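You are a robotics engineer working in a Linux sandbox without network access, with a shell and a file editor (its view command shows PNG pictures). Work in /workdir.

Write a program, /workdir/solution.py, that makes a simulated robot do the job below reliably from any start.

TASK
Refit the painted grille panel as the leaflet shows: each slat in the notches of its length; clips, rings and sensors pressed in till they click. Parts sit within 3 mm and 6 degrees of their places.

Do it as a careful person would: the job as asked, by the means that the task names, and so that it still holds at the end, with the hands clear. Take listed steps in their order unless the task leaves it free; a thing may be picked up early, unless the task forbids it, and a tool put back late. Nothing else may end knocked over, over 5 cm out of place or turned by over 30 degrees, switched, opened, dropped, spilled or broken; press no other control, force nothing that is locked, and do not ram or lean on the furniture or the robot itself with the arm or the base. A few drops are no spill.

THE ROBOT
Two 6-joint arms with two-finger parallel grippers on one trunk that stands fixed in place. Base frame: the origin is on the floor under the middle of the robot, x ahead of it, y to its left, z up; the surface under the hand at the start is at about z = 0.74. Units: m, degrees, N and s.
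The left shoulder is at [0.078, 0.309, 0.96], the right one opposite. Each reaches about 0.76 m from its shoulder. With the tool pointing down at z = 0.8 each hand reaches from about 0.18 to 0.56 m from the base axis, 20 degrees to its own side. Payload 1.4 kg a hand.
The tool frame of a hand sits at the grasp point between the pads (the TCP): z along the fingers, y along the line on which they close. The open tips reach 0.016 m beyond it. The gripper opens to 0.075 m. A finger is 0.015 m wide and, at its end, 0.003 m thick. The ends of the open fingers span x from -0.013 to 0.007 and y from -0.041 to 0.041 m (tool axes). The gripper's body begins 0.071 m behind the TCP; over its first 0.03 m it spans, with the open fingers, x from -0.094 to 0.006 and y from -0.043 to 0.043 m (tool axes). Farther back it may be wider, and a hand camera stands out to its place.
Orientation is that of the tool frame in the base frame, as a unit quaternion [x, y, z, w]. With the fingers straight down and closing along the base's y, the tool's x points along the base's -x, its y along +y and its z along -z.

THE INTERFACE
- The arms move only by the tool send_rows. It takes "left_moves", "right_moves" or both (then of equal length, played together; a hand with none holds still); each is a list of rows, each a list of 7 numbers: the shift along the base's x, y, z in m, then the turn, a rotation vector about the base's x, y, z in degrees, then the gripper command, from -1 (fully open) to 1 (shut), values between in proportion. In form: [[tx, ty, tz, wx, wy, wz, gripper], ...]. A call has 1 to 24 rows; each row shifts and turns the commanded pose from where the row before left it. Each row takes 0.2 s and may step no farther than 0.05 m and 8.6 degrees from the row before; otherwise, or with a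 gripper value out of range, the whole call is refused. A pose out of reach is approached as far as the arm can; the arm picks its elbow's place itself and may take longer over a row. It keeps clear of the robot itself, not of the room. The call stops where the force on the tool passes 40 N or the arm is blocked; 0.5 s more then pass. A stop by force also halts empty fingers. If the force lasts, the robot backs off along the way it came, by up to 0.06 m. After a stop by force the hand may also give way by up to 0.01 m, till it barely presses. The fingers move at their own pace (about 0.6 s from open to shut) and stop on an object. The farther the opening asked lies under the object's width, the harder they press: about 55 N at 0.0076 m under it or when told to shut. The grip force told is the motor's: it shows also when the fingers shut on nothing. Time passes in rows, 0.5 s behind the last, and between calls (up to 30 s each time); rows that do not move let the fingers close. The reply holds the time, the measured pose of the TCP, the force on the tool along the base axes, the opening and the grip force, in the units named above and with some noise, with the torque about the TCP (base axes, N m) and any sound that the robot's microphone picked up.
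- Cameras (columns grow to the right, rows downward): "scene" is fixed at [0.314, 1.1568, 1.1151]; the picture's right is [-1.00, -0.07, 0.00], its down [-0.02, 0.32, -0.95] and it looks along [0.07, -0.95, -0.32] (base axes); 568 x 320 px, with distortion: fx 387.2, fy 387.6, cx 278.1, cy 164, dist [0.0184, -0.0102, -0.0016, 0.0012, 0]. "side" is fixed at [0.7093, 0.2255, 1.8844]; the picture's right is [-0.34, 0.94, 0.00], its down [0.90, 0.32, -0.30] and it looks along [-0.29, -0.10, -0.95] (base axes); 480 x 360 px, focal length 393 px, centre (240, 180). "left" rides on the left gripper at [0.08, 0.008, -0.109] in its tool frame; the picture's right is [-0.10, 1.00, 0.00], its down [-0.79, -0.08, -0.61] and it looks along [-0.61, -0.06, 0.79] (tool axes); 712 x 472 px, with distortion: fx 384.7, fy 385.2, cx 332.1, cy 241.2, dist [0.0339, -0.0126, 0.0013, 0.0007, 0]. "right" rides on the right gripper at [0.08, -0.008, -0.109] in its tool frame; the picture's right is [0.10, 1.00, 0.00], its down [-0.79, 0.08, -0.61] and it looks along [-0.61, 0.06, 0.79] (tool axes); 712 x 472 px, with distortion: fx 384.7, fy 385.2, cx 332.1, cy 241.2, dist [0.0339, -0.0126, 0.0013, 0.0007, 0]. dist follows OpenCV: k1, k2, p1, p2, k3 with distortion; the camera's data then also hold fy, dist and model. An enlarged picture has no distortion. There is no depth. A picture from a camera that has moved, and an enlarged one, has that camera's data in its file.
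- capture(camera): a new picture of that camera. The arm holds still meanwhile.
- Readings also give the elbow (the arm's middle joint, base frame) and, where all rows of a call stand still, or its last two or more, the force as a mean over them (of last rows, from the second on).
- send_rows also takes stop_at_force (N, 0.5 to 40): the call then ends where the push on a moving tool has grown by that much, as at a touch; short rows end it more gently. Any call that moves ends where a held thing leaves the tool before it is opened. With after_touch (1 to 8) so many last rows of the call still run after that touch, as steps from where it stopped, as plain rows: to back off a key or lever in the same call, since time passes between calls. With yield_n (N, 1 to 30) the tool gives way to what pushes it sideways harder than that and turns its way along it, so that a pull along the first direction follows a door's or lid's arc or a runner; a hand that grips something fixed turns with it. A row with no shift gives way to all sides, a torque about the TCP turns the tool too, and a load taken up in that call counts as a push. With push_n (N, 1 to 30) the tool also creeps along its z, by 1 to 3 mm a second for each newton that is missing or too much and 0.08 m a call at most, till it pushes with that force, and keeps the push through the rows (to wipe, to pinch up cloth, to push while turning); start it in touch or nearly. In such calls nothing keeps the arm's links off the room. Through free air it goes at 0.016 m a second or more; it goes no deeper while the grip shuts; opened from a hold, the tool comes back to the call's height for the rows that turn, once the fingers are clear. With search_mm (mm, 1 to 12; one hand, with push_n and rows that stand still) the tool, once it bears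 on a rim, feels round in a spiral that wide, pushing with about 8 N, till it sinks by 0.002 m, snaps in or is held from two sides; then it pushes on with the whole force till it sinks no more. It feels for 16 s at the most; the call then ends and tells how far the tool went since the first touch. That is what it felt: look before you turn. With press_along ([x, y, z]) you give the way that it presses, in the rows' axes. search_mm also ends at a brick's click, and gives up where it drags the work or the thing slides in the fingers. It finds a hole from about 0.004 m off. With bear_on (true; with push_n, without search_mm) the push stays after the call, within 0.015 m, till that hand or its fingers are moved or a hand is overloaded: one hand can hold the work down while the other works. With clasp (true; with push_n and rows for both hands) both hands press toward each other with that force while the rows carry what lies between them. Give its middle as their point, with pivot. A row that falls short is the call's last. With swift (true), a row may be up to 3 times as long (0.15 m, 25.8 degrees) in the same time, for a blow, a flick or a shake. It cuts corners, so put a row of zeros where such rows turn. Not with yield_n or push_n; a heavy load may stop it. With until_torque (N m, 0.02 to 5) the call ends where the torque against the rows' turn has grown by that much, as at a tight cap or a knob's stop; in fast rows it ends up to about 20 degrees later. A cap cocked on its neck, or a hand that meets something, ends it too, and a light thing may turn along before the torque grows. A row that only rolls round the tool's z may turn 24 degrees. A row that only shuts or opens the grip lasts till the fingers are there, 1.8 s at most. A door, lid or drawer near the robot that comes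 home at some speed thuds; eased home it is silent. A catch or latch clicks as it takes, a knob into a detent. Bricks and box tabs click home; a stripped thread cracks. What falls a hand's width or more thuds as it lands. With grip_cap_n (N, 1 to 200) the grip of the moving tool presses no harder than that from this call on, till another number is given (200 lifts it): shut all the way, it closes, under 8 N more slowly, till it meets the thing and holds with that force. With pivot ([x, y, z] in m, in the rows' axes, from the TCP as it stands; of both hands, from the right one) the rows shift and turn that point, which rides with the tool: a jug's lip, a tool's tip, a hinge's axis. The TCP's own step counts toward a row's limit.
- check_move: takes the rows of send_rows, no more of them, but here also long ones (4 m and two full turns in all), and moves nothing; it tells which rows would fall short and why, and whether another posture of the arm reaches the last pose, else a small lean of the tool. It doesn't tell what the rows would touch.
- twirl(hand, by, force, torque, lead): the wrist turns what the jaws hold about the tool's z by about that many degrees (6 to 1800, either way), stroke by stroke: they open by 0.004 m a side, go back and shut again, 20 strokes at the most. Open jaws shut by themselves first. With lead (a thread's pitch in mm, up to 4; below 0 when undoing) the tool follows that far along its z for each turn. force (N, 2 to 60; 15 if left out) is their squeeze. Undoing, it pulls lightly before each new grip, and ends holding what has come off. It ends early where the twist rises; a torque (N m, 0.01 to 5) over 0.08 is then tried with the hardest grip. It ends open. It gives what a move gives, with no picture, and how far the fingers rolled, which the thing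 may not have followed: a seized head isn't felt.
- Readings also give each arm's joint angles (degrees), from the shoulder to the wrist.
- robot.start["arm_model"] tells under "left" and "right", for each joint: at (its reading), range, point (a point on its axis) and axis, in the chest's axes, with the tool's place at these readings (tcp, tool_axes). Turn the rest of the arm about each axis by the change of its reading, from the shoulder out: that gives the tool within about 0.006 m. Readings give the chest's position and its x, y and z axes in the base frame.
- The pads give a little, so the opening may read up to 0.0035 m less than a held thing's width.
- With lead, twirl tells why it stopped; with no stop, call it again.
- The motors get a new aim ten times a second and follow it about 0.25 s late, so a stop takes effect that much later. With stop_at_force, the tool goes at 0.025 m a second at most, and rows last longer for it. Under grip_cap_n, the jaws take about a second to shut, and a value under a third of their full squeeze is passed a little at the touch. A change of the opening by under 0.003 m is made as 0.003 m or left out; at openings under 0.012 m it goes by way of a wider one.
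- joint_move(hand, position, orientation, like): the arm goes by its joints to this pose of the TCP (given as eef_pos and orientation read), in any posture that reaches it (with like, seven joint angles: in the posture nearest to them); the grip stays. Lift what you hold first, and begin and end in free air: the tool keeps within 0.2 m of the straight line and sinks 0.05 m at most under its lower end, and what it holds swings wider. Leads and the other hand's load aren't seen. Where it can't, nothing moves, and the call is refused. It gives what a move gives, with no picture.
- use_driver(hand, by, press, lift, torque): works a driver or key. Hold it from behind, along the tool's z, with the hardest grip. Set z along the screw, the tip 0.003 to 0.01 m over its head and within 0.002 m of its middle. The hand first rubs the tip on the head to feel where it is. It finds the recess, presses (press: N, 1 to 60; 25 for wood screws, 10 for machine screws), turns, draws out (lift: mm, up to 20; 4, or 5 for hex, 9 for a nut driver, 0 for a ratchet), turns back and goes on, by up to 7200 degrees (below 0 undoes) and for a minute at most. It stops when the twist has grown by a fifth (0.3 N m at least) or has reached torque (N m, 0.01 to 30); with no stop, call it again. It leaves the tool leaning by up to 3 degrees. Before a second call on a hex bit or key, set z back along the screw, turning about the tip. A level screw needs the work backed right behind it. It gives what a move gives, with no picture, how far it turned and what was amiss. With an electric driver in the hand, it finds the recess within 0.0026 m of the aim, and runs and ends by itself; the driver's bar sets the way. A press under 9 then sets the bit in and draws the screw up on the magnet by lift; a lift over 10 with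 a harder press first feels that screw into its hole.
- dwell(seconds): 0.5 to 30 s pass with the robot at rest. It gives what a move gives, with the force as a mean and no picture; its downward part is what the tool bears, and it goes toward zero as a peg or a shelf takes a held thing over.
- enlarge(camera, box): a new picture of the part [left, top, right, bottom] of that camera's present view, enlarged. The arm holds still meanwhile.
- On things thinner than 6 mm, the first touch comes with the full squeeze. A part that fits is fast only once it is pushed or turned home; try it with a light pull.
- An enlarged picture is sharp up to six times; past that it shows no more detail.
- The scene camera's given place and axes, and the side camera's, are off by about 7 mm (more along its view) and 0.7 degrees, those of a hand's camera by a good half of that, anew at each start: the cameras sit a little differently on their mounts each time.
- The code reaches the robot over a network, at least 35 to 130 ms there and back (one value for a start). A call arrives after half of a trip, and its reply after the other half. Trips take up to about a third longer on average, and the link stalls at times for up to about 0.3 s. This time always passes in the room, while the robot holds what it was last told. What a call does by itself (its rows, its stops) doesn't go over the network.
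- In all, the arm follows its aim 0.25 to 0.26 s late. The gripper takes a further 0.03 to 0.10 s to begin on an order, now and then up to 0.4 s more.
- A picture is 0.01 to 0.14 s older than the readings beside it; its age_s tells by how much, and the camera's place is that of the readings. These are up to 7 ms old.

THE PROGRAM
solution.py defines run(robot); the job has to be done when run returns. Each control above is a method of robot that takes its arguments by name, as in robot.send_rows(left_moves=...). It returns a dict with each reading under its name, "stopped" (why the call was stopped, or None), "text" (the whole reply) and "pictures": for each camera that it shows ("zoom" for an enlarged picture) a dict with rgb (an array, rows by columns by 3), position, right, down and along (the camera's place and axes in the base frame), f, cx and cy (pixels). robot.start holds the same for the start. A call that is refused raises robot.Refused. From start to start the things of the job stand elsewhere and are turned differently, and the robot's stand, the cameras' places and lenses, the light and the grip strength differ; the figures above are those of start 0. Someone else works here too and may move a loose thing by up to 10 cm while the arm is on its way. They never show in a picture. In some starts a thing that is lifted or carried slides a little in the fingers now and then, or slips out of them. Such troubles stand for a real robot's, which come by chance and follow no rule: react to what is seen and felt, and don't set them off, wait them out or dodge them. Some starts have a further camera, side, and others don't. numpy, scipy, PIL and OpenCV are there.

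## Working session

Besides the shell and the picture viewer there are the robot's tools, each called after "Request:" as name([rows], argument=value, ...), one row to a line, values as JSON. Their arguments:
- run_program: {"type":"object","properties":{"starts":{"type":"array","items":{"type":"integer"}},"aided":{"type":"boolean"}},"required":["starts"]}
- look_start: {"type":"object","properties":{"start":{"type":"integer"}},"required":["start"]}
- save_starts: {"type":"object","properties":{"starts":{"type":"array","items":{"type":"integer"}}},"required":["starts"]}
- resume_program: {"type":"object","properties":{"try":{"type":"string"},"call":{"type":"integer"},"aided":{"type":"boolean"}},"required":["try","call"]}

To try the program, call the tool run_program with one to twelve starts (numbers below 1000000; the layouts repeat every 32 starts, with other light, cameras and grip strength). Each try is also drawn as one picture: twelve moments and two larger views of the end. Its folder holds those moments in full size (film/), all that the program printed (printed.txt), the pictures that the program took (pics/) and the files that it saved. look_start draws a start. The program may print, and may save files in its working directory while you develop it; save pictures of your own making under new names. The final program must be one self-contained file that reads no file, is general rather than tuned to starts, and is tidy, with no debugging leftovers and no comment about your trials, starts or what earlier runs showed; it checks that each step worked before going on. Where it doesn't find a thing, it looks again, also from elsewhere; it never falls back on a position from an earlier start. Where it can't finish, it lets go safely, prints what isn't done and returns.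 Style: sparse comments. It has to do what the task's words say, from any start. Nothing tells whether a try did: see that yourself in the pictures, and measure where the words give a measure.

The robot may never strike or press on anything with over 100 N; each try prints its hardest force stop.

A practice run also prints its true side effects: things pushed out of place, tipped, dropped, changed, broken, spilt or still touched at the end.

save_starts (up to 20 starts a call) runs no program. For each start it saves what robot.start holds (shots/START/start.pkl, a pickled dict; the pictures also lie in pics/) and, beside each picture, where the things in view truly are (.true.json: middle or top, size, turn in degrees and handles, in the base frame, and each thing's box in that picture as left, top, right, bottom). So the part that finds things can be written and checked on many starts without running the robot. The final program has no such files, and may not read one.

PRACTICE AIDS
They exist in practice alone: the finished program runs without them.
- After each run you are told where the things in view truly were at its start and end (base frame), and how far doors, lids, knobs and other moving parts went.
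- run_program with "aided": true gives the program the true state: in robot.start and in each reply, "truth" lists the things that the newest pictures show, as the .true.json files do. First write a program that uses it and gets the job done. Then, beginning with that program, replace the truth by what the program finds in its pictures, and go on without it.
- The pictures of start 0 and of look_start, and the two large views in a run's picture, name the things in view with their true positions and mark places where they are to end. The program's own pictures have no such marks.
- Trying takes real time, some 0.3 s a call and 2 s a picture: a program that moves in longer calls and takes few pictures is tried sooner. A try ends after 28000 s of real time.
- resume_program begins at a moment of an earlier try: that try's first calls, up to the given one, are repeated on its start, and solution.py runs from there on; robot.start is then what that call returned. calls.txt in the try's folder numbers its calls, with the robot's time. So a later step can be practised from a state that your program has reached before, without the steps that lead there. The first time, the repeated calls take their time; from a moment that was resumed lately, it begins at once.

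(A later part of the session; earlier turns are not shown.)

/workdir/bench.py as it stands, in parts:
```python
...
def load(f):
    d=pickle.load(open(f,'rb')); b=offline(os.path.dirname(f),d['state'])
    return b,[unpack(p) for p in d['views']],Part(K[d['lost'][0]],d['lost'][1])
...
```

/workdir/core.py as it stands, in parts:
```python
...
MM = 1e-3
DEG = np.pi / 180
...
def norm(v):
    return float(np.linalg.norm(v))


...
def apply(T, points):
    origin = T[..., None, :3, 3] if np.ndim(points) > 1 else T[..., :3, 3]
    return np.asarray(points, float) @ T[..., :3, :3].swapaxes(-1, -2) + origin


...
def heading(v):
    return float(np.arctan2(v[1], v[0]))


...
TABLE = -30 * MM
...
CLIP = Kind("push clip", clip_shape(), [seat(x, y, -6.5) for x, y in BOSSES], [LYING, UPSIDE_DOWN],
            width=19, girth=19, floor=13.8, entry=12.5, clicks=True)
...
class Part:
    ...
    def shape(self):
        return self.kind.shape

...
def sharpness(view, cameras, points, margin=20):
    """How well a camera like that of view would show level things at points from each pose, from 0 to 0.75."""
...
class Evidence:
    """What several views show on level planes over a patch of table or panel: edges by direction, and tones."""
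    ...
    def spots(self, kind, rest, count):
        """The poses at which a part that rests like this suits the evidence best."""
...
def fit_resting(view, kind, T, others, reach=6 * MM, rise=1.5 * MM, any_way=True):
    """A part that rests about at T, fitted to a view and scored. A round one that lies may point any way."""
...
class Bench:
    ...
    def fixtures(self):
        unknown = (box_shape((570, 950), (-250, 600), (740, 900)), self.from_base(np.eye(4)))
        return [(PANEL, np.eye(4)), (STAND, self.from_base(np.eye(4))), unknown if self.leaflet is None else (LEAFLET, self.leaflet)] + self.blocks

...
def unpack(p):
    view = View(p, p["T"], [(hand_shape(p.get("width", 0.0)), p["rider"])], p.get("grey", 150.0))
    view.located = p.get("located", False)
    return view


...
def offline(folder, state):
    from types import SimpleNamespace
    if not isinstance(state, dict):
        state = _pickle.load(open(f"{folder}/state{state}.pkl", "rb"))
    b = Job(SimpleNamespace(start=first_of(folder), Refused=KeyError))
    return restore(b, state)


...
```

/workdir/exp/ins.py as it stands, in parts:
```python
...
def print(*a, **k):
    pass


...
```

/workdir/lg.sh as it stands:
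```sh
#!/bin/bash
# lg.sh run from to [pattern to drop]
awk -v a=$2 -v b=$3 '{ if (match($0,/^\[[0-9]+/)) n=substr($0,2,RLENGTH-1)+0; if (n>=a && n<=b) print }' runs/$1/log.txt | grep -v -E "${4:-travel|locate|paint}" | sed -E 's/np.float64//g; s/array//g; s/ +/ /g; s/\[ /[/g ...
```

Request:
run_program(starts=[217,30,28,116,29,216], aided=true)

```text
start 217: the program ran to its end; ended at 691 s after 397 calls; force stops 0; side effects: none; picture: runs/026_start217/film.png
truly, at the start (base frame, m): shortest slat middle [0.282, -0.054, 0.751], turned -82.0 degrees; short slat middle [0.219, 0.222, 0.751], turned -94.0 degrees; long slat middle [0.236, -0.044, 0.751], turned -88.0 degrees; longest slat middle [0.283, 0.231, 0.751], turned -91.0 degrees; side trim middle [0.322, 0.235, 0.748], turned 177.0 degrees; fog light middle [0.364, 0.474, 0.757], turned -142.0 degrees; side trim middle [0.269, -0.195, 0.748], turned -96.0 degrees; fog light middle [0.47, -0.205, 0.757], turned 19.0 degrees; fog light ring middle [0.508, 0.427, 0.747], turned 91.0 degrees; fog light ring middle [0.624, -0.26, 0.747], turned 116.0 degrees; parking sensor middle [0.403, 0.403, 0.753], turned 5.0 degrees; parking sensor middle [0.459, 0.566, 0.753], turned 8.0 degrees; push clip middle [0.333, -0.077, 0.751], turned 160.0 degrees; push clip middle [0.441, -0.418, 0.749], turned 165.0 degrees; push clip middle [0.529, -0.297, 0.749], turned -58.0 degrees; push clip middle [0.258, -0.26, 0.749], turned 135.0 degrees
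truly, at the end (base frame, m): shortest slat middle [0.282, -0.054, 0.751], turned -82.0 degrees; short slat middle [0.219, 0.222, 0.751], turned -94.0 degrees; long slat middle [0.236, -0.044, 0.751], turned -88.0 degrees; longest slat middle [0.283, 0.231, 0.751], turned -91.0 degrees; side trim middle [0.322, 0.235, 0.748], turned 177.0 degrees; fog light middle [0.364, 0.474, 0.757], turned -142.0 degrees; side trim middle [0.269, -0.195, 0.748], turned -96.0 degrees; fog light middle [0.47, -0.205, 0.757], turned 19.0 degrees; fog light ring middle [0.508, 0.427, 0.747], turned 91.0 degrees; fog light ring middle [0.624, -0.26, 0.747], turned 116.0 degrees; parking sensor middle [0.403, 0.403, 0.753], turned 5.0 degrees; parking sensor middle [0.459, 0.566, 0.753], turned 8.0 degrees; push clip middle [0.488, -0.023, 0.776], turned -83.0 degrees; push clip middle [0.488, 0.225, 0.776], turned -152.0 degrees; push clip middle [0.374, 0.006, 0.776], turned -177.0 degrees; push clip middle [0.374, 0.197, 0.776], turned -159.0 degrees
Trying again: a push clip isn't where it was.
Trying again: the hand finds no clear way.
Trying again: the hand finds no clear way.
Trying again: a push clip isn't where it was.
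Trying again: a push clip isn't where it was.
Trying again: a push clip was put back.

start 30: the program ran to its end; ended at 521 s after 306 calls; force stops 1, the hardest at 40 N; side effects: none; picture: runs/026_start30/film.png
truly, at the start (base frame, m): shortest slat middle [0.395, -0.1, 0.751], turned -76.0 degrees; short slat middle [0.354, 0.227, 0.751], turned -86.0 degrees; long slat middle [0.318, -0.066, 0.751], turned -98.0 degrees; longest slat middle [0.392, 0.152, 0.751], turned -91.0 degrees; side trim middle [0.572, 0.403, 0.748], turned 100.0 degrees; fog light middle [0.594, 0.33, 0.757], turned 122.0 degrees; side trim middle [0.401, -0.255, 0.748], turned -95.0 degrees; fog light middle [0.535, -0.265, 0.757], turned -153.0 degrees; fog light ring middle [0.701, 0.454, 0.747], turned -75.0 degrees; fog light ring middle [0.663, -0.234, 0.747], turned -95.0 degrees; parking sensor middle [0.466, 0.393, 0.753], turned 168.0 degrees; parking sensor middle [0.456, 0.444, 0.753], turned 96.0 degrees; push clip middle [0.411, -0.321, 0.749], turned -120.0 degrees; push clip middle [0.461, -0.412, 0.749], turned -161.0 degrees; push clip middle [0.706, -0.348, 0.749], turned -136.0 degrees; push clip middle [0.699, -0.169, 0.749], turned -78.0 degrees
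truly, at the end (base frame, m): shortest slat middle [0.395, -0.1, 0.751], turned -76.0 degrees; short slat middle [0.354, 0.227, 0.751], turned -86.0 degrees; long slat middle [0.318, -0.066, 0.751], turned -98.0 degrees; longest slat middle [0.392, 0.152, 0.751], turned -91.0 degrees; side trim middle [0.572, 0.403, 0.748], turned 100.0 degrees; fog light middle [0.594, 0.33, 0.757], turned 122.0 degrees; side trim middle [0.401, -0.255, 0.748], turned -95.0 degrees; fog light middle [0.535, -0.265, 0.757], turned -153.0 degrees; fog light ring middle [0.701, 0.454, 0.747], turned -75.0 degrees; fog light ring middle [0.663, -0.234, 0.747], turned -95.0 degrees; parking sensor middle [0.466, 0.393, 0.753], turned 168.0 degrees; parking sensor middle [0.456, 0.444, 0.753], turned 96.0 degrees; push clip middle [0.588, 0.175, 0.776], turned 105.0 degrees; push clip middle [0.474, -0.045, 0.776], turned 136.0 degrees; push clip middle [0.474, 0.146, 0.776], turned -180.0 degrees; push clip middle [0.588, -0.074, 0.776], turned -179.0 degrees
Trying again: a push clip wasn't gripped.
Trying again: a push clip was put back.
Trying again: a push clip was put back.

start 28: the program ran to its end; ended at 435 s after 244 calls; force stops 0; side effects: none; picture: runs/026_start28/film.png
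truly, at the start (base frame, m): shortest slat middle [0.321, 0.112, 0.751], turned -89.0 degrees; short slat middle [0.28, 0.442, 0.751], turned -79.0 degrees; long slat middle [0.276, 0.141, 0.751], turned -81.0 degrees; longest slat middle [0.354, 0.4, 0.751], turned 98.0 degrees; side trim middle [0.305, 0.664, 0.748], turned 38.0 degrees; fog light middle [0.596, 0.646, 0.757], turned 86.0 degrees; side trim middle [0.407, -0.058, 0.748], turned -90.0 degrees; fog light middle [0.51, -0.267, 0.757], turned -53.0 degrees; fog light ring middle [0.531, 0.556, 0.747], turned -87.0 degrees; fog light ring middle [0.307, -0.175, 0.747], turned 179.0 degrees; parking sensor middle [0.449, 0.643, 0.753], turned -52.0 degrees; parking sensor middle [0.385, 0.555, 0.753], turned -105.0 degrees; push clip middle [0.662, 0.0, 0.749], turned 50.0 degrees; push clip middle [0.629, 0.081, 0.749], turned 66.0 degrees; push clip middle [0.27, -0.046, 0.749], turned 125.0 degrees; push clip middle [0.519, -0.043, 0.749], turned -34.0 degrees
truly, at the end (base frame, m): shortest slat middle [0.321, 0.112, 0.751], turned -89.0 degrees; short slat middle [0.28, 0.442, 0.751], turned -79.0 degrees; long slat middle [0.276, 0.141, 0.751], turned -81.0 degrees; longest slat middle [0.354, 0.4, 0.751], turned 98.0 degrees; side trim middle [0.305, 0.664, 0.748], turned 38.0 degrees; fog light middle [0.596, 0.646, 0.757], turned 86.0 degrees; side trim middle [0.407, -0.058, 0.748], turned -90.0 degrees; fog light middle [0.51, -0.267, 0.757], turned -53.0 degrees; fog light ring middle [0.531, 0.556, 0.747], turned -87.0 degrees; fog light ring middle [0.307, -0.175, 0.747], turned 179.0 degrees; parking sensor middle [0.449, 0.643, 0.753], turned -52.0 degrees; parking sensor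 middle [0.385, 0.555, 0.753], turned -105.0 degrees; push clip middle [0.424, 0.155, 0.776], turned 171.0 degrees; push clip middle [0.538, 0.375, 0.776], turned -129.0 degrees; push clip middle [0.538, 0.126, 0.776], turned -170.0 degrees; push clip middle [0.424, 0.346, 0.776], turned -172.0 degrees
Trying again: a push clip isn't where it was.
Trying again: a push clip was put back.

start 116: the program ran to its end; ended at 525 s after 315 calls; force stops 0; side effects: none; picture: runs/026_start116/film.png
truly, at the start (base frame, m): shortest slat middle [0.329, -0.067, 0.751], turned -86.0 degrees; short slat middle [0.271, 0.115, 0.751], turned -86.0 degrees; long slat middle [0.506, -0.23, 0.751], turned 175.0 degrees; longest slat middle [0.36, 0.231, 0.751], turned 95.0 degrees; side trim middle [0.417, 0.424, 0.748], turned -54.0 degrees; fog light middle [0.738, 0.464, 0.757], turned -74.0 degrees; side trim middle [0.442, -0.429, 0.748], turned -54.0 degrees; fog light middle [0.31, -0.369, 0.757], turned 87.0 degrees; fog light ring middle [0.468, 0.538, 0.747], turned -177.0 degrees; fog light ring middle [0.292, -0.247, 0.747], turned 72.0 degrees; parking sensor middle [0.601, 0.496, 0.753], turned 44.0 degrees; parking sensor middle [0.571, 0.384, 0.753], turned 132.0 degrees; push clip middle [0.64, -0.15, 0.749], turned 49.0 degrees; push clip middle [0.584, -0.055, 0.749], turned 76.0 degrees; push clip middle [0.69, -0.283, 0.749], turned 100.0 degrees; push clip middle [0.691, -0.086, 0.749], turned 123.0 degrees
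truly, at the end (base frame, m): shortest slat middle [0.329, -0.067, 0.751], turned -86.0 degrees; short slat middle [0.271, 0.115, 0.751], turned -86.0 degrees; long slat middle [0.506, -0.23, 0.751], turned 175.0 degrees; longest slat middle [0.36, 0.231, 0.751], turned 95.0 degrees; side trim middle [0.417, 0.424, 0.748], turned -54.0 degrees; fog light middle [0.738, 0.464, 0.757], turned -74.0 degrees; side trim middle [0.442, -0.429, 0.748], turned -54.0 degrees; fog light middle [0.31, -0.369, 0.757], turned 87.0 degrees; fog light ring middle [0.468, 0.538, 0.747], turned -177.0 degrees; fog light ring middle [0.292, -0.247, 0.747], turned 72.0 degrees; parking sensor middle [0.601, 0.496, 0.753], turned 44.0 degrees; parking sensor middle [0.571, 0.384, 0.753], turned 132.0 degrees; push clip middle [0.422, 0.004, 0.776], turned 135.0 degrees; push clip middle [0.423, 0.196, 0.776], turned -152.0 degrees; push clip middle [0.536, -0.025, 0.776], turned 168.0 degrees; push clip middle [0.537, 0.224, 0.776], turned -124.0 degrees
Trying again: a push clip was put back.
Trying again: a push clip was put back.
Trying again: a push clip was put back.

start 29: the program ran to its end; ended at 376 s after 225 calls; force stops 0; side effects: none; picture: runs/026_start29/film.png
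truly, at the start (base frame, m): shortest slat middle [0.317, -0.022, 0.751], turned -91.0 degrees; short slat middle [0.268, 0.269, 0.751], turned -91.0 degrees; long slat middle [0.267, -0.054, 0.751], turned -85.0 degrees; longest slat middle [0.309, 0.262, 0.751], turned -89.0 degrees; side trim middle [0.407, 0.397, 0.748], turned 92.0 degrees; fog light middle [0.582, 0.441, 0.757], turned 4.0 degrees; side trim middle [0.384, -0.179, 0.748], turned -99.0 degrees; fog light middle [0.361, -0.411, 0.757], turned 144.0 degrees; fog light ring middle [0.498, 0.552, 0.747], turned -60.0 degrees; fog light ring middle [0.64, -0.362, 0.747], turned -125.0 degrees; parking sensor middle [0.619, 0.521, 0.753], turned -107.0 degrees; parking sensor middle [0.272, 0.442, 0.753], turned 129.0 degrees; push clip middle [0.578, -0.204, 0.749], turned 73.0 degrees; push clip middle [0.32, -0.235, 0.749], turned 10.0 degrees; push clip middle [0.297, -0.294, 0.749], turned 159.0 degrees; push clip middle [0.367, -0.001, 0.749], turned -10.0 degrees
truly, at the end (base frame, m): shortest slat middle [0.317, -0.022, 0.751], turned -91.0 degrees; short slat middle [0.268, 0.269, 0.751], turned -91.0 degrees; long slat middle [0.267, -0.054, 0.751], turned -85.0 degrees; longest slat middle [0.309, 0.262, 0.751], turned -89.0 degrees; side trim middle [0.407, 0.397, 0.748], turned 92.0 degrees; fog light middle [0.582, 0.441, 0.757], turned 4.0 degrees; side trim middle [0.384, -0.179, 0.748], turned -99.0 degrees; fog light middle [0.361, -0.411, 0.757], turned 144.0 degrees; fog light ring middle [0.498, 0.552, 0.747], turned -60.0 degrees; fog light ring middle [0.64, -0.362, 0.747], turned -125.0 degrees; parking sensor middle [0.619, 0.521, 0.753], turned -107.0 degrees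; parking sensor middle [0.272, 0.442, 0.753], turned 129.0 degrees; push clip middle [0.424, 0.005, 0.776], turned 141.0 degrees; push clip middle [0.422, 0.196, 0.776], turned -169.0 degrees; push clip middle [0.538, -0.023, 0.776], turned -140.0 degrees; push clip middle [0.536, 0.226, 0.776], turned 166.0 degrees
Trying again: a push clip can't be reached as planned.

start 216: the program ran to its end; ended at 311 s after 161 calls; force stops 0; side effects: none; picture: runs/026_start216/film.png
truly, at the start (base frame, m): shortest slat middle [0.36, -0.043, 0.751], turned -90.0 degrees; short slat middle [0.358, 0.222, 0.751], turned 85.0 degrees; long slat middle [0.3, -0.048, 0.751], turned 94.0 degrees; longest slat middle [0.312, 0.277, 0.751], turned -88.0 degrees; side trim middle [0.41, 0.468, 0.748], turned -151.0 degrees; fog light middle [0.699, 0.385, 0.757], turned 136.0 degrees; side trim middle [0.269, -0.32, 0.748], turned -173.0 degrees; fog light middle [0.606, 0.043, 0.757], turned 172.0 degrees; fog light ring middle [0.476, 0.598, 0.747], turned 168.0 degrees; fog light ring middle [0.475, -0.189, 0.747], turned 102.0 degrees; parking sensor middle [0.491, 0.449, 0.753], turned -111.0 degrees; parking sensor middle [0.578, 0.453, 0.753], turned 19.0 degrees; push clip middle [0.352, -0.232, 0.749], turned 146.0 degrees; push clip middle [0.707, -0.211, 0.749], turned 180.0 degrees; push clip middle [0.542, -0.176, 0.749], turned -130.0 degrees; push clip middle [0.401, -0.176, 0.749], turned 5.0 degrees
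truly, at the end (base frame, m): shortest slat middle [0.441, 0.101, 0.771], turned -90.0 degrees; short slat middle [0.467, 0.102, 0.771], turned -89.0 degrees; long slat middle [0.493, 0.102, 0.771], turned 90.0 degrees; longest slat middle [0.52, 0.102, 0.771], turned 90.0 degrees; side trim middle [0.41, 0.468, 0.748], turned -151.0 degrees; fog light middle [0.699, 0.385, 0.757], turned 136.0 degrees; side trim middle [0.269, -0.32, 0.748], turned -173.0 degrees; fog light middle [0.606, 0.043, 0.757], turned 172.0 degrees; fog light ring middle [0.476, 0.598, 0.747], turned 168.0 degrees; fog light ring middle [0.475, -0.189, 0.747], turned 102.0 degrees; parking sensor middle [0.491, 0.449, 0.753], turned -111.0 degrees; parking sensor middle [0.578, 0.453, 0.753], turned 19.0 degrees; push clip middle [0.352, -0.232, 0.749], turned 146.0 degrees; push clip middle [0.707, -0.211, 0.749], turned 180.0 degrees; push clip middle [0.401, -0.176, 0.749], turned 5.0 degrees; clip block middle [0.465, -0.29, 0.748], turned -90.0 degrees
```

```bash
cd /workdir && cp final_025.py solution.py; for r in 217; do echo == $r; W=230 ./lg.sh 026_start$r 60 9999 'travel|locate|paint|sink|dip|present|SLID|pushed|heard|HEIGHT|SITS|push |put |wider' | sed -E "s/\('(longest s|short sla|shortest |long slat|side trim|fog light|parking s)', [^)]*\),? ?//g" | head -90; done
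```

```text
== 217
[66 114s] at part [0.0 0.0 -0.0 0.1 0.1 -0.1]
[67 115s] gripped 17.4
[69 116s] hold 0.86 47 [-0.7 -0.1 -1.1 0.0 0.4 -0.] width 17.4 False
[69 116s] truth-est [7.8 4.6 -1.3] z 0.774 tilt 90 est 90.1 yaw 
[72 126s] hold 0.78 45 [0.0 -0.0 -0.2 0.0 -0.6 -0.] width 17.4 True
[72 126s] truth-est [-18.7 13.6 -0.9] z 0.794 tilt 1 est 0.4 yaw 
[77 134s] truth-est [-18.4 13.6 -0.8] z 0.777 tilt 1 est 0.3 yaw 
[83 147s] truth-est [-19.6 12.2 2.7] z 0.777 tilt 0 est 0.2 yaw 
[87 151s] truth-est [-19.6 12.2 1.7] z 0.776 tilt 0 est 0.2 yaw 
[89 153s] costs [[inf, inf, inf], [inf, inf, inf], [inf, inf, inf]] 1 1 0
[89 153s] staging left 269 inf 1.8 [6.0 -449.]
[89 153s] staging right 269 2.9 1.8 [-14.0 -469.]
[96 164s] at part [0.4 0.7 0.3 -0.2 0.0 0.]
[97 165s] gripped 17.5
[99 166s] hold 0.92 39 [0.1 -0.1 -0.3 -0.0 -0.7 -0.] width 17.5 False
[99 166s] truth-est [14.6 14.1 2.6] z 0.773 tilt 90 est 91.5 yaw 
[102 174s] hold 0.92 39 [0.0 -0.0 -0.0 0.0 -0.1 -0.] width 17.5 False
[102 174s] truth-est [10.9 11.1 3.4] z 0.773 tilt 90 est 89.3 yaw 
[104 176s] laid down [-0.9 -0.0 -0.5 0.2 0.3 0.] [-1.7 0.3 4.1]
[106 178s] costs [[2.0, 2.0, 2.0], [inf, inf, inf], [inf, inf, inf]] 0 0 1
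[112 185s] at part [-0.5 0.1 0.5 0.0 0.1 -0.]
[113 186s] gripped 17.3
[115 187s] hold 0.91 51 [0.5 -0.2 -1.1 0.0 0.7 -0.] width 17.4 False
[115 187s] truth-est [11.3 9.0 1.6] z 0.774 tilt 90 est 90.2 yaw 
[118 198s] hold 0.89 52 [-0.0 0.0 0.1 0.0 0.2 -0.] width 17.4 True
[118 198s] truth-est [-18.3 17.5 2.6] z 0.796 tilt 1 est 0.7 yaw 
[124 205s] truth-est [-18.3 18.8 3.3] z 0.789 tilt 0 est 0.4 yaw 
[131 212s] truth-est [-16.9 17.6 2.1] z 0.788 tilt 1 est 0.7 yaw 
[139 222s] truth-est [-17.8 18.3 2.8] z 0.777 tilt 0 est 0.2 yaw 
[145 235s] truth-est [-20.3 17.3 2.8] z 0.777 tilt 0 est 0.3 yaw 
[149 240s] truth-est [-20.3 17.3 1.8] z 0.776 tilt 0 est 0.3 yaw 
[151 242s] costs [[inf, inf], [inf, inf]] 0 0 0
[151 242s] staging left 269 inf 1.8 [6.0 -449.]
[151 242s] staging right 269 6.4 1.8 [6.0 -449.]
[159 255s] at part [0.1 0.1 1.2 -0.0 -0.0 -0.1]
[160 256s] gripped 17.6
[162 257s] hold 0.94 39 [-0.7 -0.1 -0.0 -0.0 -0.4 0.] width 17.6 False
[162 257s] truth-est [7.2 16.3 2.] z 0.774 tilt 90 est 89.1 yaw 
[165 265s] hold 0.94 39 [-0.0 0.0 0.0 0.0 0.0 -0.] width 17.6 False
[165 265s] truth-est [10.1 15.3 2.] z 0.769 tilt 91 est 90.2 yaw 
[167 267s] laid down [-1.2 -1.0 0.4 -0.3 0.3 0.1] [-4.6 0.2 4.7]
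[169 270s] costs [[2.0, 2.0], [inf, inf]] 0 0 1
[176 282s] at part [-0.2 -0.0 0.1 -0.1 0.1 -0.3]
[177 283s] gripped 17.4
[179 284s] hold 0.91 51 [0.1 -0.2 -1.5 0.1 0.3 -0.1] width 17.4 False
[179 284s] truth-est [10.4 11.3 1.1] z 0.773 tilt 90 est 90.0 yaw 
[182 293s] hold 0.82 51 [-0.1 -0.0 0.2 -0.1 0.1 0.1] width 17.4 True
[182 293s] truth-est [-8.0 12.7 1.8] z 0.796 tilt 0 est 0.9 yaw 
[188 299s] truth-est [-8.1 13.3 1.9] z 0.788 tilt 2 est 1.1 yaw 
[196 310s] truth-est [-7.9 12.8 1.7] z 0.777 tilt 1 est 0.1 yaw 
[200 315s] truth-est [-9.9 12.5 3.1] z 0.777 tilt 0 est 0.4 yaw 
[203 318s] truth-est [-9.9 11.5 2.1] z 0.776 tilt 0 est 0.4 yaw 
[205 320s] costs [[inf]] 0 0 0
[205 320s] staging left 269 inf 1.8 [6.0 -449.]
[205 320s] staging right 269 inf 1.8 [6.0 -449.]
[208 331s] truth-est [16.5 -17.2 29.3] z 0.776 tilt 0 est 90.1 yaw 
[248 397s] costs [[inf]] 0 0 0
[248 397s] staging left 271 26.1 2.0 [6.0 349.]
[248 397s] staging right 271 20.8 1.8 [-160.0 -347.]
[249 409s] stopped None
[249 409s] SHORT out of reach
[250 410s] stopped None
[250 410s] SHORT out of reach
[251 412s] stopped None
[251 412s] SHORT out of reach
[251 412s] TROUBLE the hand finds no clear way
[251 412s] costs [[inf]] 0 0 0
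[251 412s] staging left 271 26.1 2.0 [6.0 349.]
[251 412s] staging right 271 23.8 1.8 [-160.0 -347.]
[252 414s] stopped None
[252 414s] SHORT out of reach
[253 416s] stopped None
[253 416s] SHORT out of reach
[254 418s] stopped None
[254 418s] SHORT out of reach
[254 418s] TROUBLE the hand finds no clear way
[254 418s] costs [[inf]] 0 0 0
[254 418s] staging left 271 26.1 2.0 [6.0 349.]
[254 418s] staging right 271 25.8 1.8 [-160.0 -347.]
[256 420s] truth-est [-2.9 7.7 2.] z 0.751 tilt 96 est 179.6 yaw 
[307 514s] costs [[9.1]] 0 0 0
[307 514s] staging left 269 7.9 1.8 [-114.0 269.]
[307 514s] staging right 269 inf 1.8 [6.0 -449.]
[309 522s] truth-est [56.7 -128.7 30.4] z 0.776 tilt 0 est 83.4 yaw 
[350 594s] costs [[inf]] 0 0 0
[350 594s] staging left 268 inf 1.8 [6.0 -449.]
[350 594s] staging right 268 inf 1.8 [6.0 -449.]
[355 613s] at part [0.1 -0.7 0.3 -0.1 -0.0 -0.1]
[356 614s] gripped 19.0
[358 616s] hold 0.6 37 [0.2 0.4 -0.4 -0.2 1.1 -0.3] width 19.0 True
```

```bash
cd /workdir && f() { W=900 ./lg.sh 026_start$1 $2 $3 'travel|locate|paint|sink|dip|present|SLID|pushed|heard|HEIGHT|SITS|push (left|right)|put [0-9i]|wider|stopped|SHORT|staging|costs' | sed -E "s/\('(longest s|short sla|shortest |long slat|side trim|fog light|parking s)', [^)]*\),? ?//g; s/push clip//g" | cut -c1-260; }; f 217 0 62; f 217 204 375; declare -f f > tmp/f.sh
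```

```text
[0 0s] fingers left 0.68 [0.7 1.0 -5.5]
[2 1s] fingers left 0.78 [0.6 0.7 -5.4]
[3 2s] fingers right 0.85 [-3.4 -0.4 6.7]
[7 10s] first sight [(0.53, 172, 1), (0.55, 165, -179)]
[9 16s] first sight [(0.48, 364, -179), (0.49, 339, 3)]
[11 20s] first sight [(0.92, 237, 1), (0.45, 265, -179)]
[59 98s] stock [('', 0.9, -172, -360), ('', 0.89, 92, -400), ('', 0.86, 6, -518), ('', 0.47, -93, 123), ]
[59 98s] take right  cost 5.8 tilt (-31, 8, -40) miss [-234.8 117.6 -133.5 18.3 -5.7 74.8]
[61 109s] spot  0.83 (0.83, 1.0, 74) moved [-9.1 3.4 1.8] False
[61 109s] take right  cost 5.7 tilt (-29, 8, -41) miss [-8.0 4.6 0.6 -0.9 -1.5 -0.3]
[205 320s] RESCUE  [11.5 17.3] [-93.0 123.0 -21.] 0.0
[205 320s] take left  cost 11.5 tilt (15, 0, 0) miss [164.4 -284.2 -187.3 1.6 -3.8 -53.4]
[208 331s] spot  0.12 (0.3, 0.39, 22) moved [-12.0 -8.7 -0.6] True
[208 331s] TROUBLE a  isn't where it was
[208 331s] truth-est [16.5 -17.2 29.3] z 0.776 tilt 0 est 90.1 yaw 
[214 344s] found [('', False, 0.47, (0.47, 1.0, 81), [-192.0, -45.0, -21.0], 89), ('', False, 0.4, (0.51, 0.79, 73), [-34.0, 292.0, -20.0], 90)]
[214 344s] stock [('', 0.4, -34, 292), ]
[248 397s] stock [('', 0.75, -101, -176), ]
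[248 397s] take right  cost 18.1 tilt (48, 0, 0) miss [-138.7 365.9 -200.5 48.4 -49.2 -78.3]
[251 412s] TROUBLE the hand finds no clear way
[251 412s] take right  cost 21.1 tilt (48, 0, 0) miss [3.3 2.1 -60.8 -0.2 0.1 0.1]
[254 418s] TROUBLE the hand finds no clear way
[254 418s] take right  cost 23.1 tilt (48, 0, 20) miss [0.2 -3.3 -58.2 -0.1 0.1 20.2]
[256 420s] spot  0.28 (0.28, 1.0, 32) moved [-1.3 -10.0 -2.6] True
[256 420s] TROUBLE a  isn't where it was
[256 420s] truth-est [-2.9 7.7 2.] z 0.751 tilt 96 est 179.6 yaw 
[262 434s] found [('', False, 0.67, (0.67, 1.0, 49), [-105.0, -175.0, -17.0], 180)]
[262 434s] stock [('', 0.4, -105, -175), ]
[300 488s] stock [('', 0.45, -138, 235), ]
[307 514s] found [('', False, 0.58, (0.58, 1.0, 48), [-104.0, -176.0, -17.0], 180)]
[307 514s] stock [('', 0.45, -138, 235), ]
[307 514s] take left  cost 5.2 tilt (7, 0, -93) miss [40.7 396.1 -126.0 2.9 2.5 -84.5]
[309 522s] spot  0.32 (0.42, 0.75, 48) moved [-9.2 2.3 -1.4] True
[309 522s] TROUBLE a  isn't where it was
[309 522s] truth-est [56.7 -128.7 30.4] z 0.776 tilt 0 est 83.4 yaw 
[316 540s] found [('', False, 0.53, (0.53, 1.0, 45), [-102.0, -177.0, -17.0], 180), ('', False, 0.39, (0.39, 1.0, 61), [-184.0, -179.0, -17.0], 180), ('', False, 0.35, (0.45, 0.8, 70), [-183.0, -240.0, -21.0], 90)]
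[316 540s] stock [('', 0.39, -184, -179), ]
[350 594s] stock [('', 0.68, -100, -180), ]
[350 594s] RESCUE  [3.1 3.1] [-100.0 -180.0 -21.] 0.1
[350 594s] take right  cost 3.1 tilt (27, 0, 0) miss [-136.9 358.1 -199.9 32.3 -32.4 -84.3]
[352 608s] spot  0.59 (0.59, 1.0, 63) moved [1.8 2.7 0.8] True
[352 608s] take right  cost 1.4 tilt (27, 0, 0) miss [-2.2 6.2 0.1 0.0 -0.8 -0.4]
[355 613s] at part [0.1 -0.7 0.3 -0.1 -0.0 -0.1]
[356 614s] gripped 19.0
[358 616s] hold 0.6 37 [0.2 0.4 -0.4 -0.2 1.1 -0.3] width 19.0 True
[358 616s] truth-est [-6.0 12.0 4.] z 0.772 tilt 96 est 83.9 yaw 
[363 626s] TROUBLE a  was put back
[363 626s] truth-est [4.2 15.6 4.2] z 0.75 tilt 90 est 84.2 yaw 
[369 637s] found [('', False, 0.94, (0.94, 1.0, 73), [-16.0, -280.0, -21.0], 88), ('', False, 0.55, (0.56, 0.99, 74), [-183.0, -250.0, -21.0], 89), ('', False, 0.53, (0.62, 1.0, 34), [-187.0, -219.0, -21.0], 88)]
[369 637s] stock [('', 0.94, -16, -280), ]
[369 637s] take right  cost 4.5 tilt (52, 0, 36) miss [30.0 -87.3 -137.2 -13.9 -45.7 99.5]
[371 652s] spot  0.76 (0.76, 1.0, 46) moved [-0.4 0.5 -0.2] True
[371 652s] take right  cost 4.4 tilt (50, 0, 37) miss [-4.5 1.9 -0.6 -0.9 1.2 0.7]
[375 656s] at part [-0.5 -0.1 0.1 -0.1 0.1 0.3]
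```

```bash
cd /workdir && ls runs/026_start217 | grep -E 'search|survey' ; sed -n 60,140p harness.py; cat devlib.py | head -40; grep -l "search" t5*.py t4*.py
```

```text
search214.pkl
search262.pkl
search307.pkl
search316.pkl
search369.pkl
survey248.pkl
survey300.pkl
survey350.pkl
survey59.pkl

def unpack(p):
    view = View(p, p["T"], [(hand_shape(p.get("width", 0.0)), p["rider"])], p.get("grey", 150.0))
    view.located = p.get("located", False)
    return view


def state_of(b):
    return dict(cal={k: getattr(b.calibration, k) for k in ("mounts", "views", "values", "spread")},
                parts=[(p.kind.name, p.T, p.score, p.seat, p.astray) for p in b.parts], parked=b.parked, leaflet=b.leaflet, greys=b.greys,
                blocks=[shape.corners[0] / MM for shape, _ in b.blocks], n=_REC.n, extra={k: getattr(b, k) for k in ("table",) if hasattr(b, k)},
                arms=[dict(opening=a.opening, error=a.error, hold=a.hold, origin=a.origin, read=a.read, width=a.width, load=None if a.load is None else b.parts.index(a.load)) for a in b.arms])


def save_state(b):
    keep("state%d" % _REC.n, state_of(b))


def restore(b, state):
    for k, v in state["cal"].items():
        setattr(b.calibration, k, v)
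    kinds = {k.name: k for k in KINDS}
    for name, T, score, seat, *more in state["parts"]:
        b.parts.append(Part(kinds[name], T, score, *more))
        b.parts[-1].seat = seat
    for corners in state["blocks"]:
        s = Shape()
        s.solid(corners)
        b.blocks.append((s.done(), np.eye(4)))
    b.parked, b.leaflet, b.greys, b.surveyed = state["parked"], state["leaflet"], state["greys"], True
    b.__dict__.update(state["extra"])
    if state["n"] < 130 and not any(p.seat is not None for p in b.parts):
        b.table = ConvexHull(np.vstack([p.corners[:, :2] for p in b.parts if p.score > 0.7] + [PANEL.hull[:, :2]])).equations
    for a, d in zip(b.arms, state["arms"]):
        a.opening, a.error, a.hold, a.load = d["opening"], d["error"], d["hold"], None if d["load"] is None else b.parts[d["load"]]
        if "read" in d:
            a.origin, a.read, a.width = d["origin"], d["read"], d["width"]
            a.q = a.chain.angles(a.read)[0]
    return b


def first_of(folder):
    return _pickle.load(open(folder + "/calls.pkl", "rb"))[2]


def offline(folder, state):
    from types import SimpleNamespace
    if not isinstance(state, dict):
        state = _pickle.load(open(f"{folder}/state{state}.pkl", "rb"))
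    b = Job(SimpleNamespace(start=first_of(folder), Refused=KeyError))
    return restore(b, state)


def load_state(cls, robot, folder, n):
    state = _pickle.load(open(f"{folder}/state{n}.pkl", "rb"))
    first = first_of(folder)
    robot = begin(robot, state["n"], first)
    b = cls(robot)
    restore(b, state)
    b.arms[0].take(robot.dwell(seconds=0.5))
    b.arms[1].take(robot.last)
    return b


def tell(b, part):
    truth = _REC.last.get("truth")
    if truth:
        things = truth["things"] if isinstance(truth, dict) else truth
        here = apply(b.calibration.panel(), part.middle)
        same = [t for t in things if t["name"] == part.kind.name]
        if same:
            t = min(same, key=lambda t: norm(np.array(t["centre"]) - here))
            axis = (b.calibration.panel() @ part.T)[:3]
            note("    truth-est", ((np.array(t["centre"]) - here) / MM).round(1), "z", t["centre"][2], "tilt", t["tilt"], "est", round(angle_between(axis[:, 2], UP) / DEG, 1),
                 "yaw", "" if part.kind.round else round(wrap(t["yaw"] - heading(axis[:, 0]) / DEG + 90 * (part.kind is TRIM), 180), 1))
import numpy as np, pickle, time
from scipy.spatial.transform import Rotation as Rot
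BASE={'left':np.array([0.06,0.3]),'right':np.array([0.06,-0.3])}
def tool(yaw,tilt=0.0,side=0.0):
    """yaw: heading of the camera's view (tool -x); tilt>0: fingers point ahead, camera low"""
    D=np.diag([-1.0,1,-1])
    return (Rot.from_euler('z',yaw,degrees=True)*Rot.from_euler('y',-tilt,degrees=True)*Rot.from_euler('x',side,degrees=True)).as_matrix()@D
class Kin:
    def __init__(s,m,chest):
        k=[0,1,3,4,5,6]
        s.at=np.radians(np.array(m['at'])[k]); s.lim=np.radians(np.array(m['range'])[k])
        s.pt=np.array(m['point'])[k]+chest; s.ax=np.array(m['axis'])[k]; s.ax/=np.linalg.norm(s.ax,axis=1)[:,None]
        s.tcp=np.array(m['tcp'])+chest; s.R=Rot.from_matrix(np.array(m['tool_axes']).T).as_matrix()
    def fk(s,q,full=False):
        R=np.eye(3); t=np.zeros(3); P=[];A=[]
        for i in range(6):
            P.append(R@s.pt[i]+t); A.append(R@s.ax[i])
            Q=Rot.from_rotvec(s.ax[i]*(q[i]-s.at[i])).as_matrix()
            t=t+R@(s.pt[i]-Q@s.pt[i]); R=R@Q
        p=R@s.tcp+t
        if full: return p,R@s.R,np.array(P),np.array(A)
        return p,R@s.R
    def ik(s,p,R,q=None):
        q=s.at.copy() if q is None else q.copy()
        for it in range(80):
            pp,RR,P,A=s.fk(q,True)
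            e=np.r_[p-pp,0.2*Rot.from_matrix(R@RR.T).as_rotvec()]
            if np.linalg.norm(e)<1e-4: return q
            J=np.vstack([np.cross(A,pp-P).T,0.2*A.T])
            d=np.linalg.solve(J.T@J+1e-4*np.eye(6),J.T@e); d*=min(1,0.4/np.abs(d).max())
            q=np.clip(q+d,s.lim[:,0]+0.03,s.lim[:,1]-0.03); q[2]=max(q[2],np.radians(20))
        return None
class Arm:
    def __init__(s,robot,name,log):
        s.robot=robot; s.name=name; s.log=log; s.take(robot.start); s.cp=s.p.copy(); s.cR=s.R.copy(); s.g=-1.0
        s.kin=Kin(robot.start['arm_model'][name],np.array(robot.start['chest position']))
    def take(s,r):
        s.r=r; n=s.name
        s.p=np.array(r[n+'_eef_pos']); s.R=Rot.from_quat(r[n+'_orientation']).as_matrix(); s.q=np.radians(np.array(r[n+'_joint angles'])[[0,1,3,4,5,6]])
        s.F=np.array(r[n+'_contact_force']); s.w=r[n+'_gripper_width']
t53.py
t55.py
t42.py
```

```bash
cd /workdir && cat > t64.py <<'E'
import pickle,sys,numpy as np,cv2
from core import *
import core
run='runs/026_start217'
b=offline(run,59)
target=np.array([-0.100,-0.178])
fx=b.fixtures()
for name in ('survey59','survey248','survey300','search262','search307','search316'):
    d=pickle.load(open(f'{run}/{name}.pkl','rb')); views=[unpack(p) for p in d['views']]
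    ev=Evidence(views,target-0.18,target+0.18,TABLE,fx)
    print(name,len(views))
    for rest in (0,1):
        for rank,(s,T) in enumerate(ev.spots(CLIP,rest,14)):
            if norm(T[:2,3]-target)<0.02:
                corners=apply(T,CLIP.shape.hull)
                merits=np.array([np.sqrt(sharpness(v,v.T[None],corners,6)[0]).mean() for v in views])
                out=[]
                for k in np.argsort(-merits)[:3]:
                    p=fit_resting(views[k],CLIP,T,fx)
                    out.append((int(k),views[k].located,round(float(merits[k]),2),round(p.score,2),getattr(p,'dev',0),(p.middle/MM).round().tolist(),round(heading(p.T[:3,2])/DEG)))
                print('  rest',rest,'rank',rank,round(s,2),(T[:2,3]/MM).round(),round(heading(T[:3,2])/DEG))
                for o in out: print('       ',o)
E
python3 t64.py 2>&1 | sed 's/np.float64//g'
```

```text
survey59 24
  rest 0 rank 0 0.84 [ -86. -181.] 157
        (13, True, 0.87, 0.88, (0.88, 1.0, 74), [-97.0, -177.0, -20.0], 157)
        (16, True, 0.87, 0.86, (0.86, 1.0, 78), [-97.0, -177.0, -20.0], 157)
        (20, True, 0.87, 0.74, (0.74, 1.0, 76), [-97.0, -177.0, -20.0], 157)
  rest 1 rank 0 0.85 [-102. -174.] -90
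        (13, True, 0.87, 0.7, (0.7, 1.0, 43), [-103.0, -174.0, -17.0], -120)
        (16, True, 0.87, 0.53, (0.53, 1.0, 48), [-103.0, -175.0, -18.0], 153)
        (20, True, 0.87, 0.57, (0.57, 1.0, 42), [-102.0, -175.0, -18.0], -98)
survey248 16
  rest 0 rank 0 0.77 [ -88. -183.] 157
        (0, True, 0.87, 0.71, (0.71, 1.0, 78), [-98.0, -178.0, -20.0], 156)
        (11, True, 0.76, 0.81, (0.81, 1.0, 74), [-98.0, -178.0, -20.0], 156)
        (2, True, 0.0, 0.0, 0, [-100.0, -178.0, -20.0], 157)
  rest 1 rank 0 0.82 [-104. -174.] -90
        (0, True, 0.87, 0.62, (0.62, 1.0, 48), [-102.0, -176.0, -17.0], -112)
        (11, True, 0.76, 0.74, (0.74, 1.0, 61), [-101.0, -176.0, -17.0], -126)
        (2, True, 0.0, 0.0, 0, [-104.0, -174.0, -17.0], -90)
survey300 18
  rest 0 rank 0 0.78 [ -88. -183.] 157
        (12, True, 0.87, 0.9, (0.9, 1.0, 70), [-98.0, -178.0, -19.0], 156)
        (10, True, 0.87, 0.69, (0.69, 1.0, 78), [-98.0, -178.0, -19.0], 155)
        (16, True, 0.75, 0.79, (0.79, 1.0, 74), [-98.0, -178.0, -20.0], 156)
  rest 1 rank 0 0.85 [-104. -176.] -90
        (12, True, 0.87, 0.5, (0.5, 1.0, 55), [-105.0, -177.0, -17.0], 42)
        (10, True, 0.87, 0.6, (0.6, 1.0, 48), [-102.0, -176.0, -17.0], -99)
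        (16, True, 0.76, 0.7, (0.7, 1.0, 61), [-101.0, -177.0, -17.0], -153)
search262 3
  rest 0 rank 0 0.84 [ -86. -183.] 157
        (0, True, 0.87, 0.72, (0.72, 1.0, 70), [-98.0, -178.0, -19.0], 157)
        (1, True, 0.87, 0.76, (0.76, 1.0, 80), [-98.0, -178.0, -20.0], 156)
        (2, True, 0.87, 0.7, (0.7, 1.0, 69), [-97.0, -178.0, -20.0], 158)
  rest 1 rank 0 0.84 [-104. -176.] -90
        (0, True, 0.87, 0.47, (0.47, 1.0, 45), [-102.0, -177.0, -17.0], -95)
        (1, True, 0.87, 0.69, (0.69, 1.0, 49), [-105.0, -175.0, -17.0], 143)
        (2, True, 0.87, 0.61, (0.61, 1.0, 49), [-102.0, -175.0, -17.0], -97)
search307 3
  rest 0 rank 0 0.78 [ -86. -183.] 157
        (0, True, 0.87, 0.81, (0.81, 1.0, 72), [-98.0, -178.0, -19.0], 156)
        (1, True, 0.87, 0.77, (0.77, 1.0, 80), [-98.0, -178.0, -20.0], 157)
        (2, True, 0.87, 0.74, (0.74, 1.0, 72), [-98.0, -178.0, -19.0], 159)
  rest 1 rank 0 0.77 [-104. -176.] -90
        (0, True, 0.87, 0.39, (0.39, 1.0, 55), [-102.0, -178.0, -18.0], -62)
        (1, True, 0.87, 0.66, (0.66, 1.0, 48), [-104.0, -176.0, -17.0], 152)
        (2, True, 0.87, 0.59, (0.59, 1.0, 58), [-101.0, -177.0, -17.0], 90)
search316 3
  rest 0 rank 0 0.85 [ -86. -183.] 157
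        (0, True, 0.87, 0.68, (0.68, 1.0, 71), [-98.0, -178.0, -19.0], 157)
        (1, True, 0.87, 0.73, (0.73, 1.0, 77), [-98.0, -178.0, -20.0], 157)
        (2, True, 0.87, 0.85, (0.85, 1.0, 71), [-98.0, -178.0, -19.0], 156)
  rest 1 rank 0 0.78 [-102. -176.] -90
        (0, True, 0.87, 0.53, (0.53, 1.0, 45), [-102.0, -177.0, -17.0], 154)
        (1, True, 0.87, 0.46, (0.46, 1.0, 45), [-105.0, -175.0, -17.0], -108)
        (2, True, 0.87, 0.41, (0.41, 1.0, 53), [-101.0, -178.0, -18.0], -100)
```

```bash
cd /workdir && source tmp/f.sh; for r in 30 28 29 116; do echo "== $r"; grep -n TROUBLE runs/026_start$r/log.txt | cut -d: -f2- | tr '\n' ';'; echo; grep "first sight" runs/026_start$r/log.txt; done; W=200 ./lg.sh 026_start30 0 9999 'travel|locate|paint|sink|dip|present|SLID|pushed|heard|HEIGHT|SITS|push (left|right)|put [0-9i]|wider|stock|found|truth' | sed 's/push clip//' | awk '/RESCUE|gripped|TROUBLE|stopped|take|spot|staging|at part/' | tail -62
```

```text
== 30
[104 163s] TROUBLE a push clip wasn't gripped;[179 294s] TROUBLE a push clip was put back;[248 415s] TROUBLE a push clip was put back;
[5 10s] first sight [(0.95, 338, 0), (0.35, 372, 180)]
== 28
[166 294s] TROUBLE a push clip isn't where it was;[189 340s] TROUBLE a push clip was put back;
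[5 10s] first sight [(0.94, 214, 1), (0.53, 213, -179)]
== 29
[122 209s] TROUBLE a push clip can't be reached as planned;
[5 10s] first sight [(0.95, 195, 3), (0.6, 195, -177)]
== 116
[93 155s] TROUBLE a push clip was put back;[199 310s] TROUBLE a push clip was put back;[257 421s] TROUBLE a push clip was put back;
[5 9s] first sight [(0.95, 186, -3), (0.67, 175, 177)]
[96 153s] staging right 208 13.3 2.7 [126.0 -369.]
[96 153s] take right  cost 9.2 tilt (-16, 0, 59) miss [-57.3 -266.2 -30.4 -16.8 0.3 -60.3]
[98 157s] spot  0.79 (0.79, 1.0, 78) moved [-1.0 -1.9 1.2] False
[98 157s] take right  cost 11.5 tilt (-20, -8, 57) miss [-6.6 0.1 -1.2 -8.5 -4.6 0.3]
[104 163s] TROUBLE a  wasn't gripped
[110 173s] staging left 208 inf 1.8 [-134.0 289.]
[110 173s] staging right 208 15.5 4.5 [-169.0 -246.]
[110 173s] take right  cost 8.8 tilt (2, 0, -120) miss [43.3 -5.8 -145.0 -2.2 -0.1 -93.7]
[112 182s] spot  0.85 (0.85, 1.0, 70) moved [3.0 0.8 1.2] False
[112 182s] take right  cost 9.8 tilt (-18, 0, 60) miss [4.2 1.4 3.1 14.7 26.3 177.1]
[115 190s] spot  0.8 (0.8, 1.0, 77) moved [-2.1 -0.3 0.9] False
[115 190s] take right  cost 9.8 tilt (-20, 0, 60) miss [-3.9 1.6 -0.1 -2.3 1.5 0.]
[119 193s] at part [0.9 -0.1 0.1 0.4 -0.1 0.2]
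[120 194s] gripped 17.4
[129 207s] take left  cost 4.7 tilt (51, 0, -30) miss [140.1 -653.7 -189.7 13.7 -52.6 -78.5]
[134 222s] spot  0.92 (0.92, 1.0, 35) moved [4.6 -2.1 -0.4] True
[134 222s] take left  cost 4.5 tilt (51, 0, -29) miss [5.6 -4.8 3.0 -0.7 -0.7 1.]
[137 225s] at part [-0.3 -0.4 -0.4 -0.0 0.1 -0.2]
[138 226s] gripped 17.4
[164 264s] staging left 272 inf 1.8 [-94.0 289.]
[164 264s] staging right 272 inf 1.8 [-94.0 289.]
[164 264s] RESCUE  [inf 2.] [178.0 -397.0 -20.] -0.05
[164 264s] take right  cost 2.0 tilt (45, 0, 20) miss [516.7 141.2 -186.7 -11.9 -41.4 71.5]
[168 276s] spot  0.88 (0.88, 1.0, 52) moved [-1.0 -2.4 -1.2] False
[168 276s] take right  cost 2.0 tilt (45, 0, 20) miss [0.1 -4.0 -2.5 -0.3 -0.0 0.2]
[170 279s] at part [0.1 -0.3 0.4 0.3 0.1 -0.4]
[171 281s] gripped 18.9
[179 294s] TROUBLE a  was put back
[186 308s] staging left 272 3.8 2.0 [-140.0 288.]
[186 308s] staging right 272 7.0 4.5 [-180.0 -227.]
[186 308s] take left  cost 0.8 tilt (29, 0, -17) miss [146.4 -674.4 -186.4 11.4 -26.9 -70.4]
[190 328s] spot  0.86 (0.86, 1.0, 55) moved [0.6 -0.4 -0.4] True
[190 328s] take left  cost 0.8 tilt (29, 0, -16) miss [2.5 -0.9 -1.2 -0.1 -0.8 0.7]
[195 333s] at part [-0.9 0.8 -0.7 0.2 0.1 0.1]
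[196 334s] gripped 17.4
[205 350s] take left  cost 2.0 tilt (-36, 0, 90) miss [-0.2 15.3 7.8 -65.1 0.0 -0.]
[207 353s] spot  0.97 (0.97, 1.0, 69) moved [-2.2 -3.0 1.9] False
[207 353s] take left  cost 2.2 tilt (-34, 0, 90) miss [-3.0 -5.7 -0.2 1.5 -0.3 0.2]
[210 356s] at part [0.0 0.6 -0.2 -0.0 0.1 0.]
[211 357s] gripped 17.3
[231 384s] staging left 273 inf 1.8 [-114.0 289.]
[231 384s] staging right 273 inf 1.8 [-114.0 289.]
[231 384s] RESCUE  [inf 3.5] [169.0 -219.0 -21.] 0.04
[231 384s] take right  cost 3.5 tilt (45, 0, 10) miss [503.0 314.5 -189.3 -15.4 -39.2 62.1]
[234 395s] spot  0.86 (0.86, 1.0, 69) moved [-1.5 -1.4 0.7] False
[234 395s] take right  cost 3.4 tilt (45, 0, 10) miss [-1.6 -0.7 3.3 -0.0 -0.2 0.1]
[239 401s] at part [0.3 -0.6 -0.7 0.1 -0.0 -0.1]
[240 402s] gripped 23.8
[248 415s] TROUBLE a  was put back
[255 429s] staging left 273 4.6 1.8 [-114.0 309.]
[255 429s] staging right 273 7.0 4.5 [-180.0 -227.]
[255 429s] take left  cost 1.8 tilt (0, -8, 41) miss [153.9 -658.5 -190.8 -5.5 -3.3 -13.6]
[259 449s] spot  0.94 (0.94, 1.0, 69) moved [-1.5 -1.1 1.5] False
[259 449s] take left  cost 2.8 tilt (-1, -8, 40) miss [-0.7 -0.8 4.0 -0.3 0.8 -0.9]
[263 453s] at part [-0.0 0.7 -0.0 -0.0 -0.0 0.4]
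[264 454s] gripped 17.4
[273 469s] take left  cost 2.0 tilt (-36, 0, 120) miss [-5.0 6.3 5.4 -30.1 -17.7 0.2]
[275 472s] spot  0.92 (0.92, 1.0, 72) moved [0.6 1.9 0.9] False
[275 472s] take left  cost 2.2 tilt (-33, 0, 120) miss [2.3 1.2 2.6 2.2 1.8 0.2]
[279 475s] at part [-0.8 -0.6 0.9 0.0 0.1 -0.1]
[280 476s] gripped 17.3
[303 514s] stopped stopped in row 4 (right hand): the force on the tool passed its limit at 40 N (the readings are from after the stop); the commanded pose is now the measured one
```

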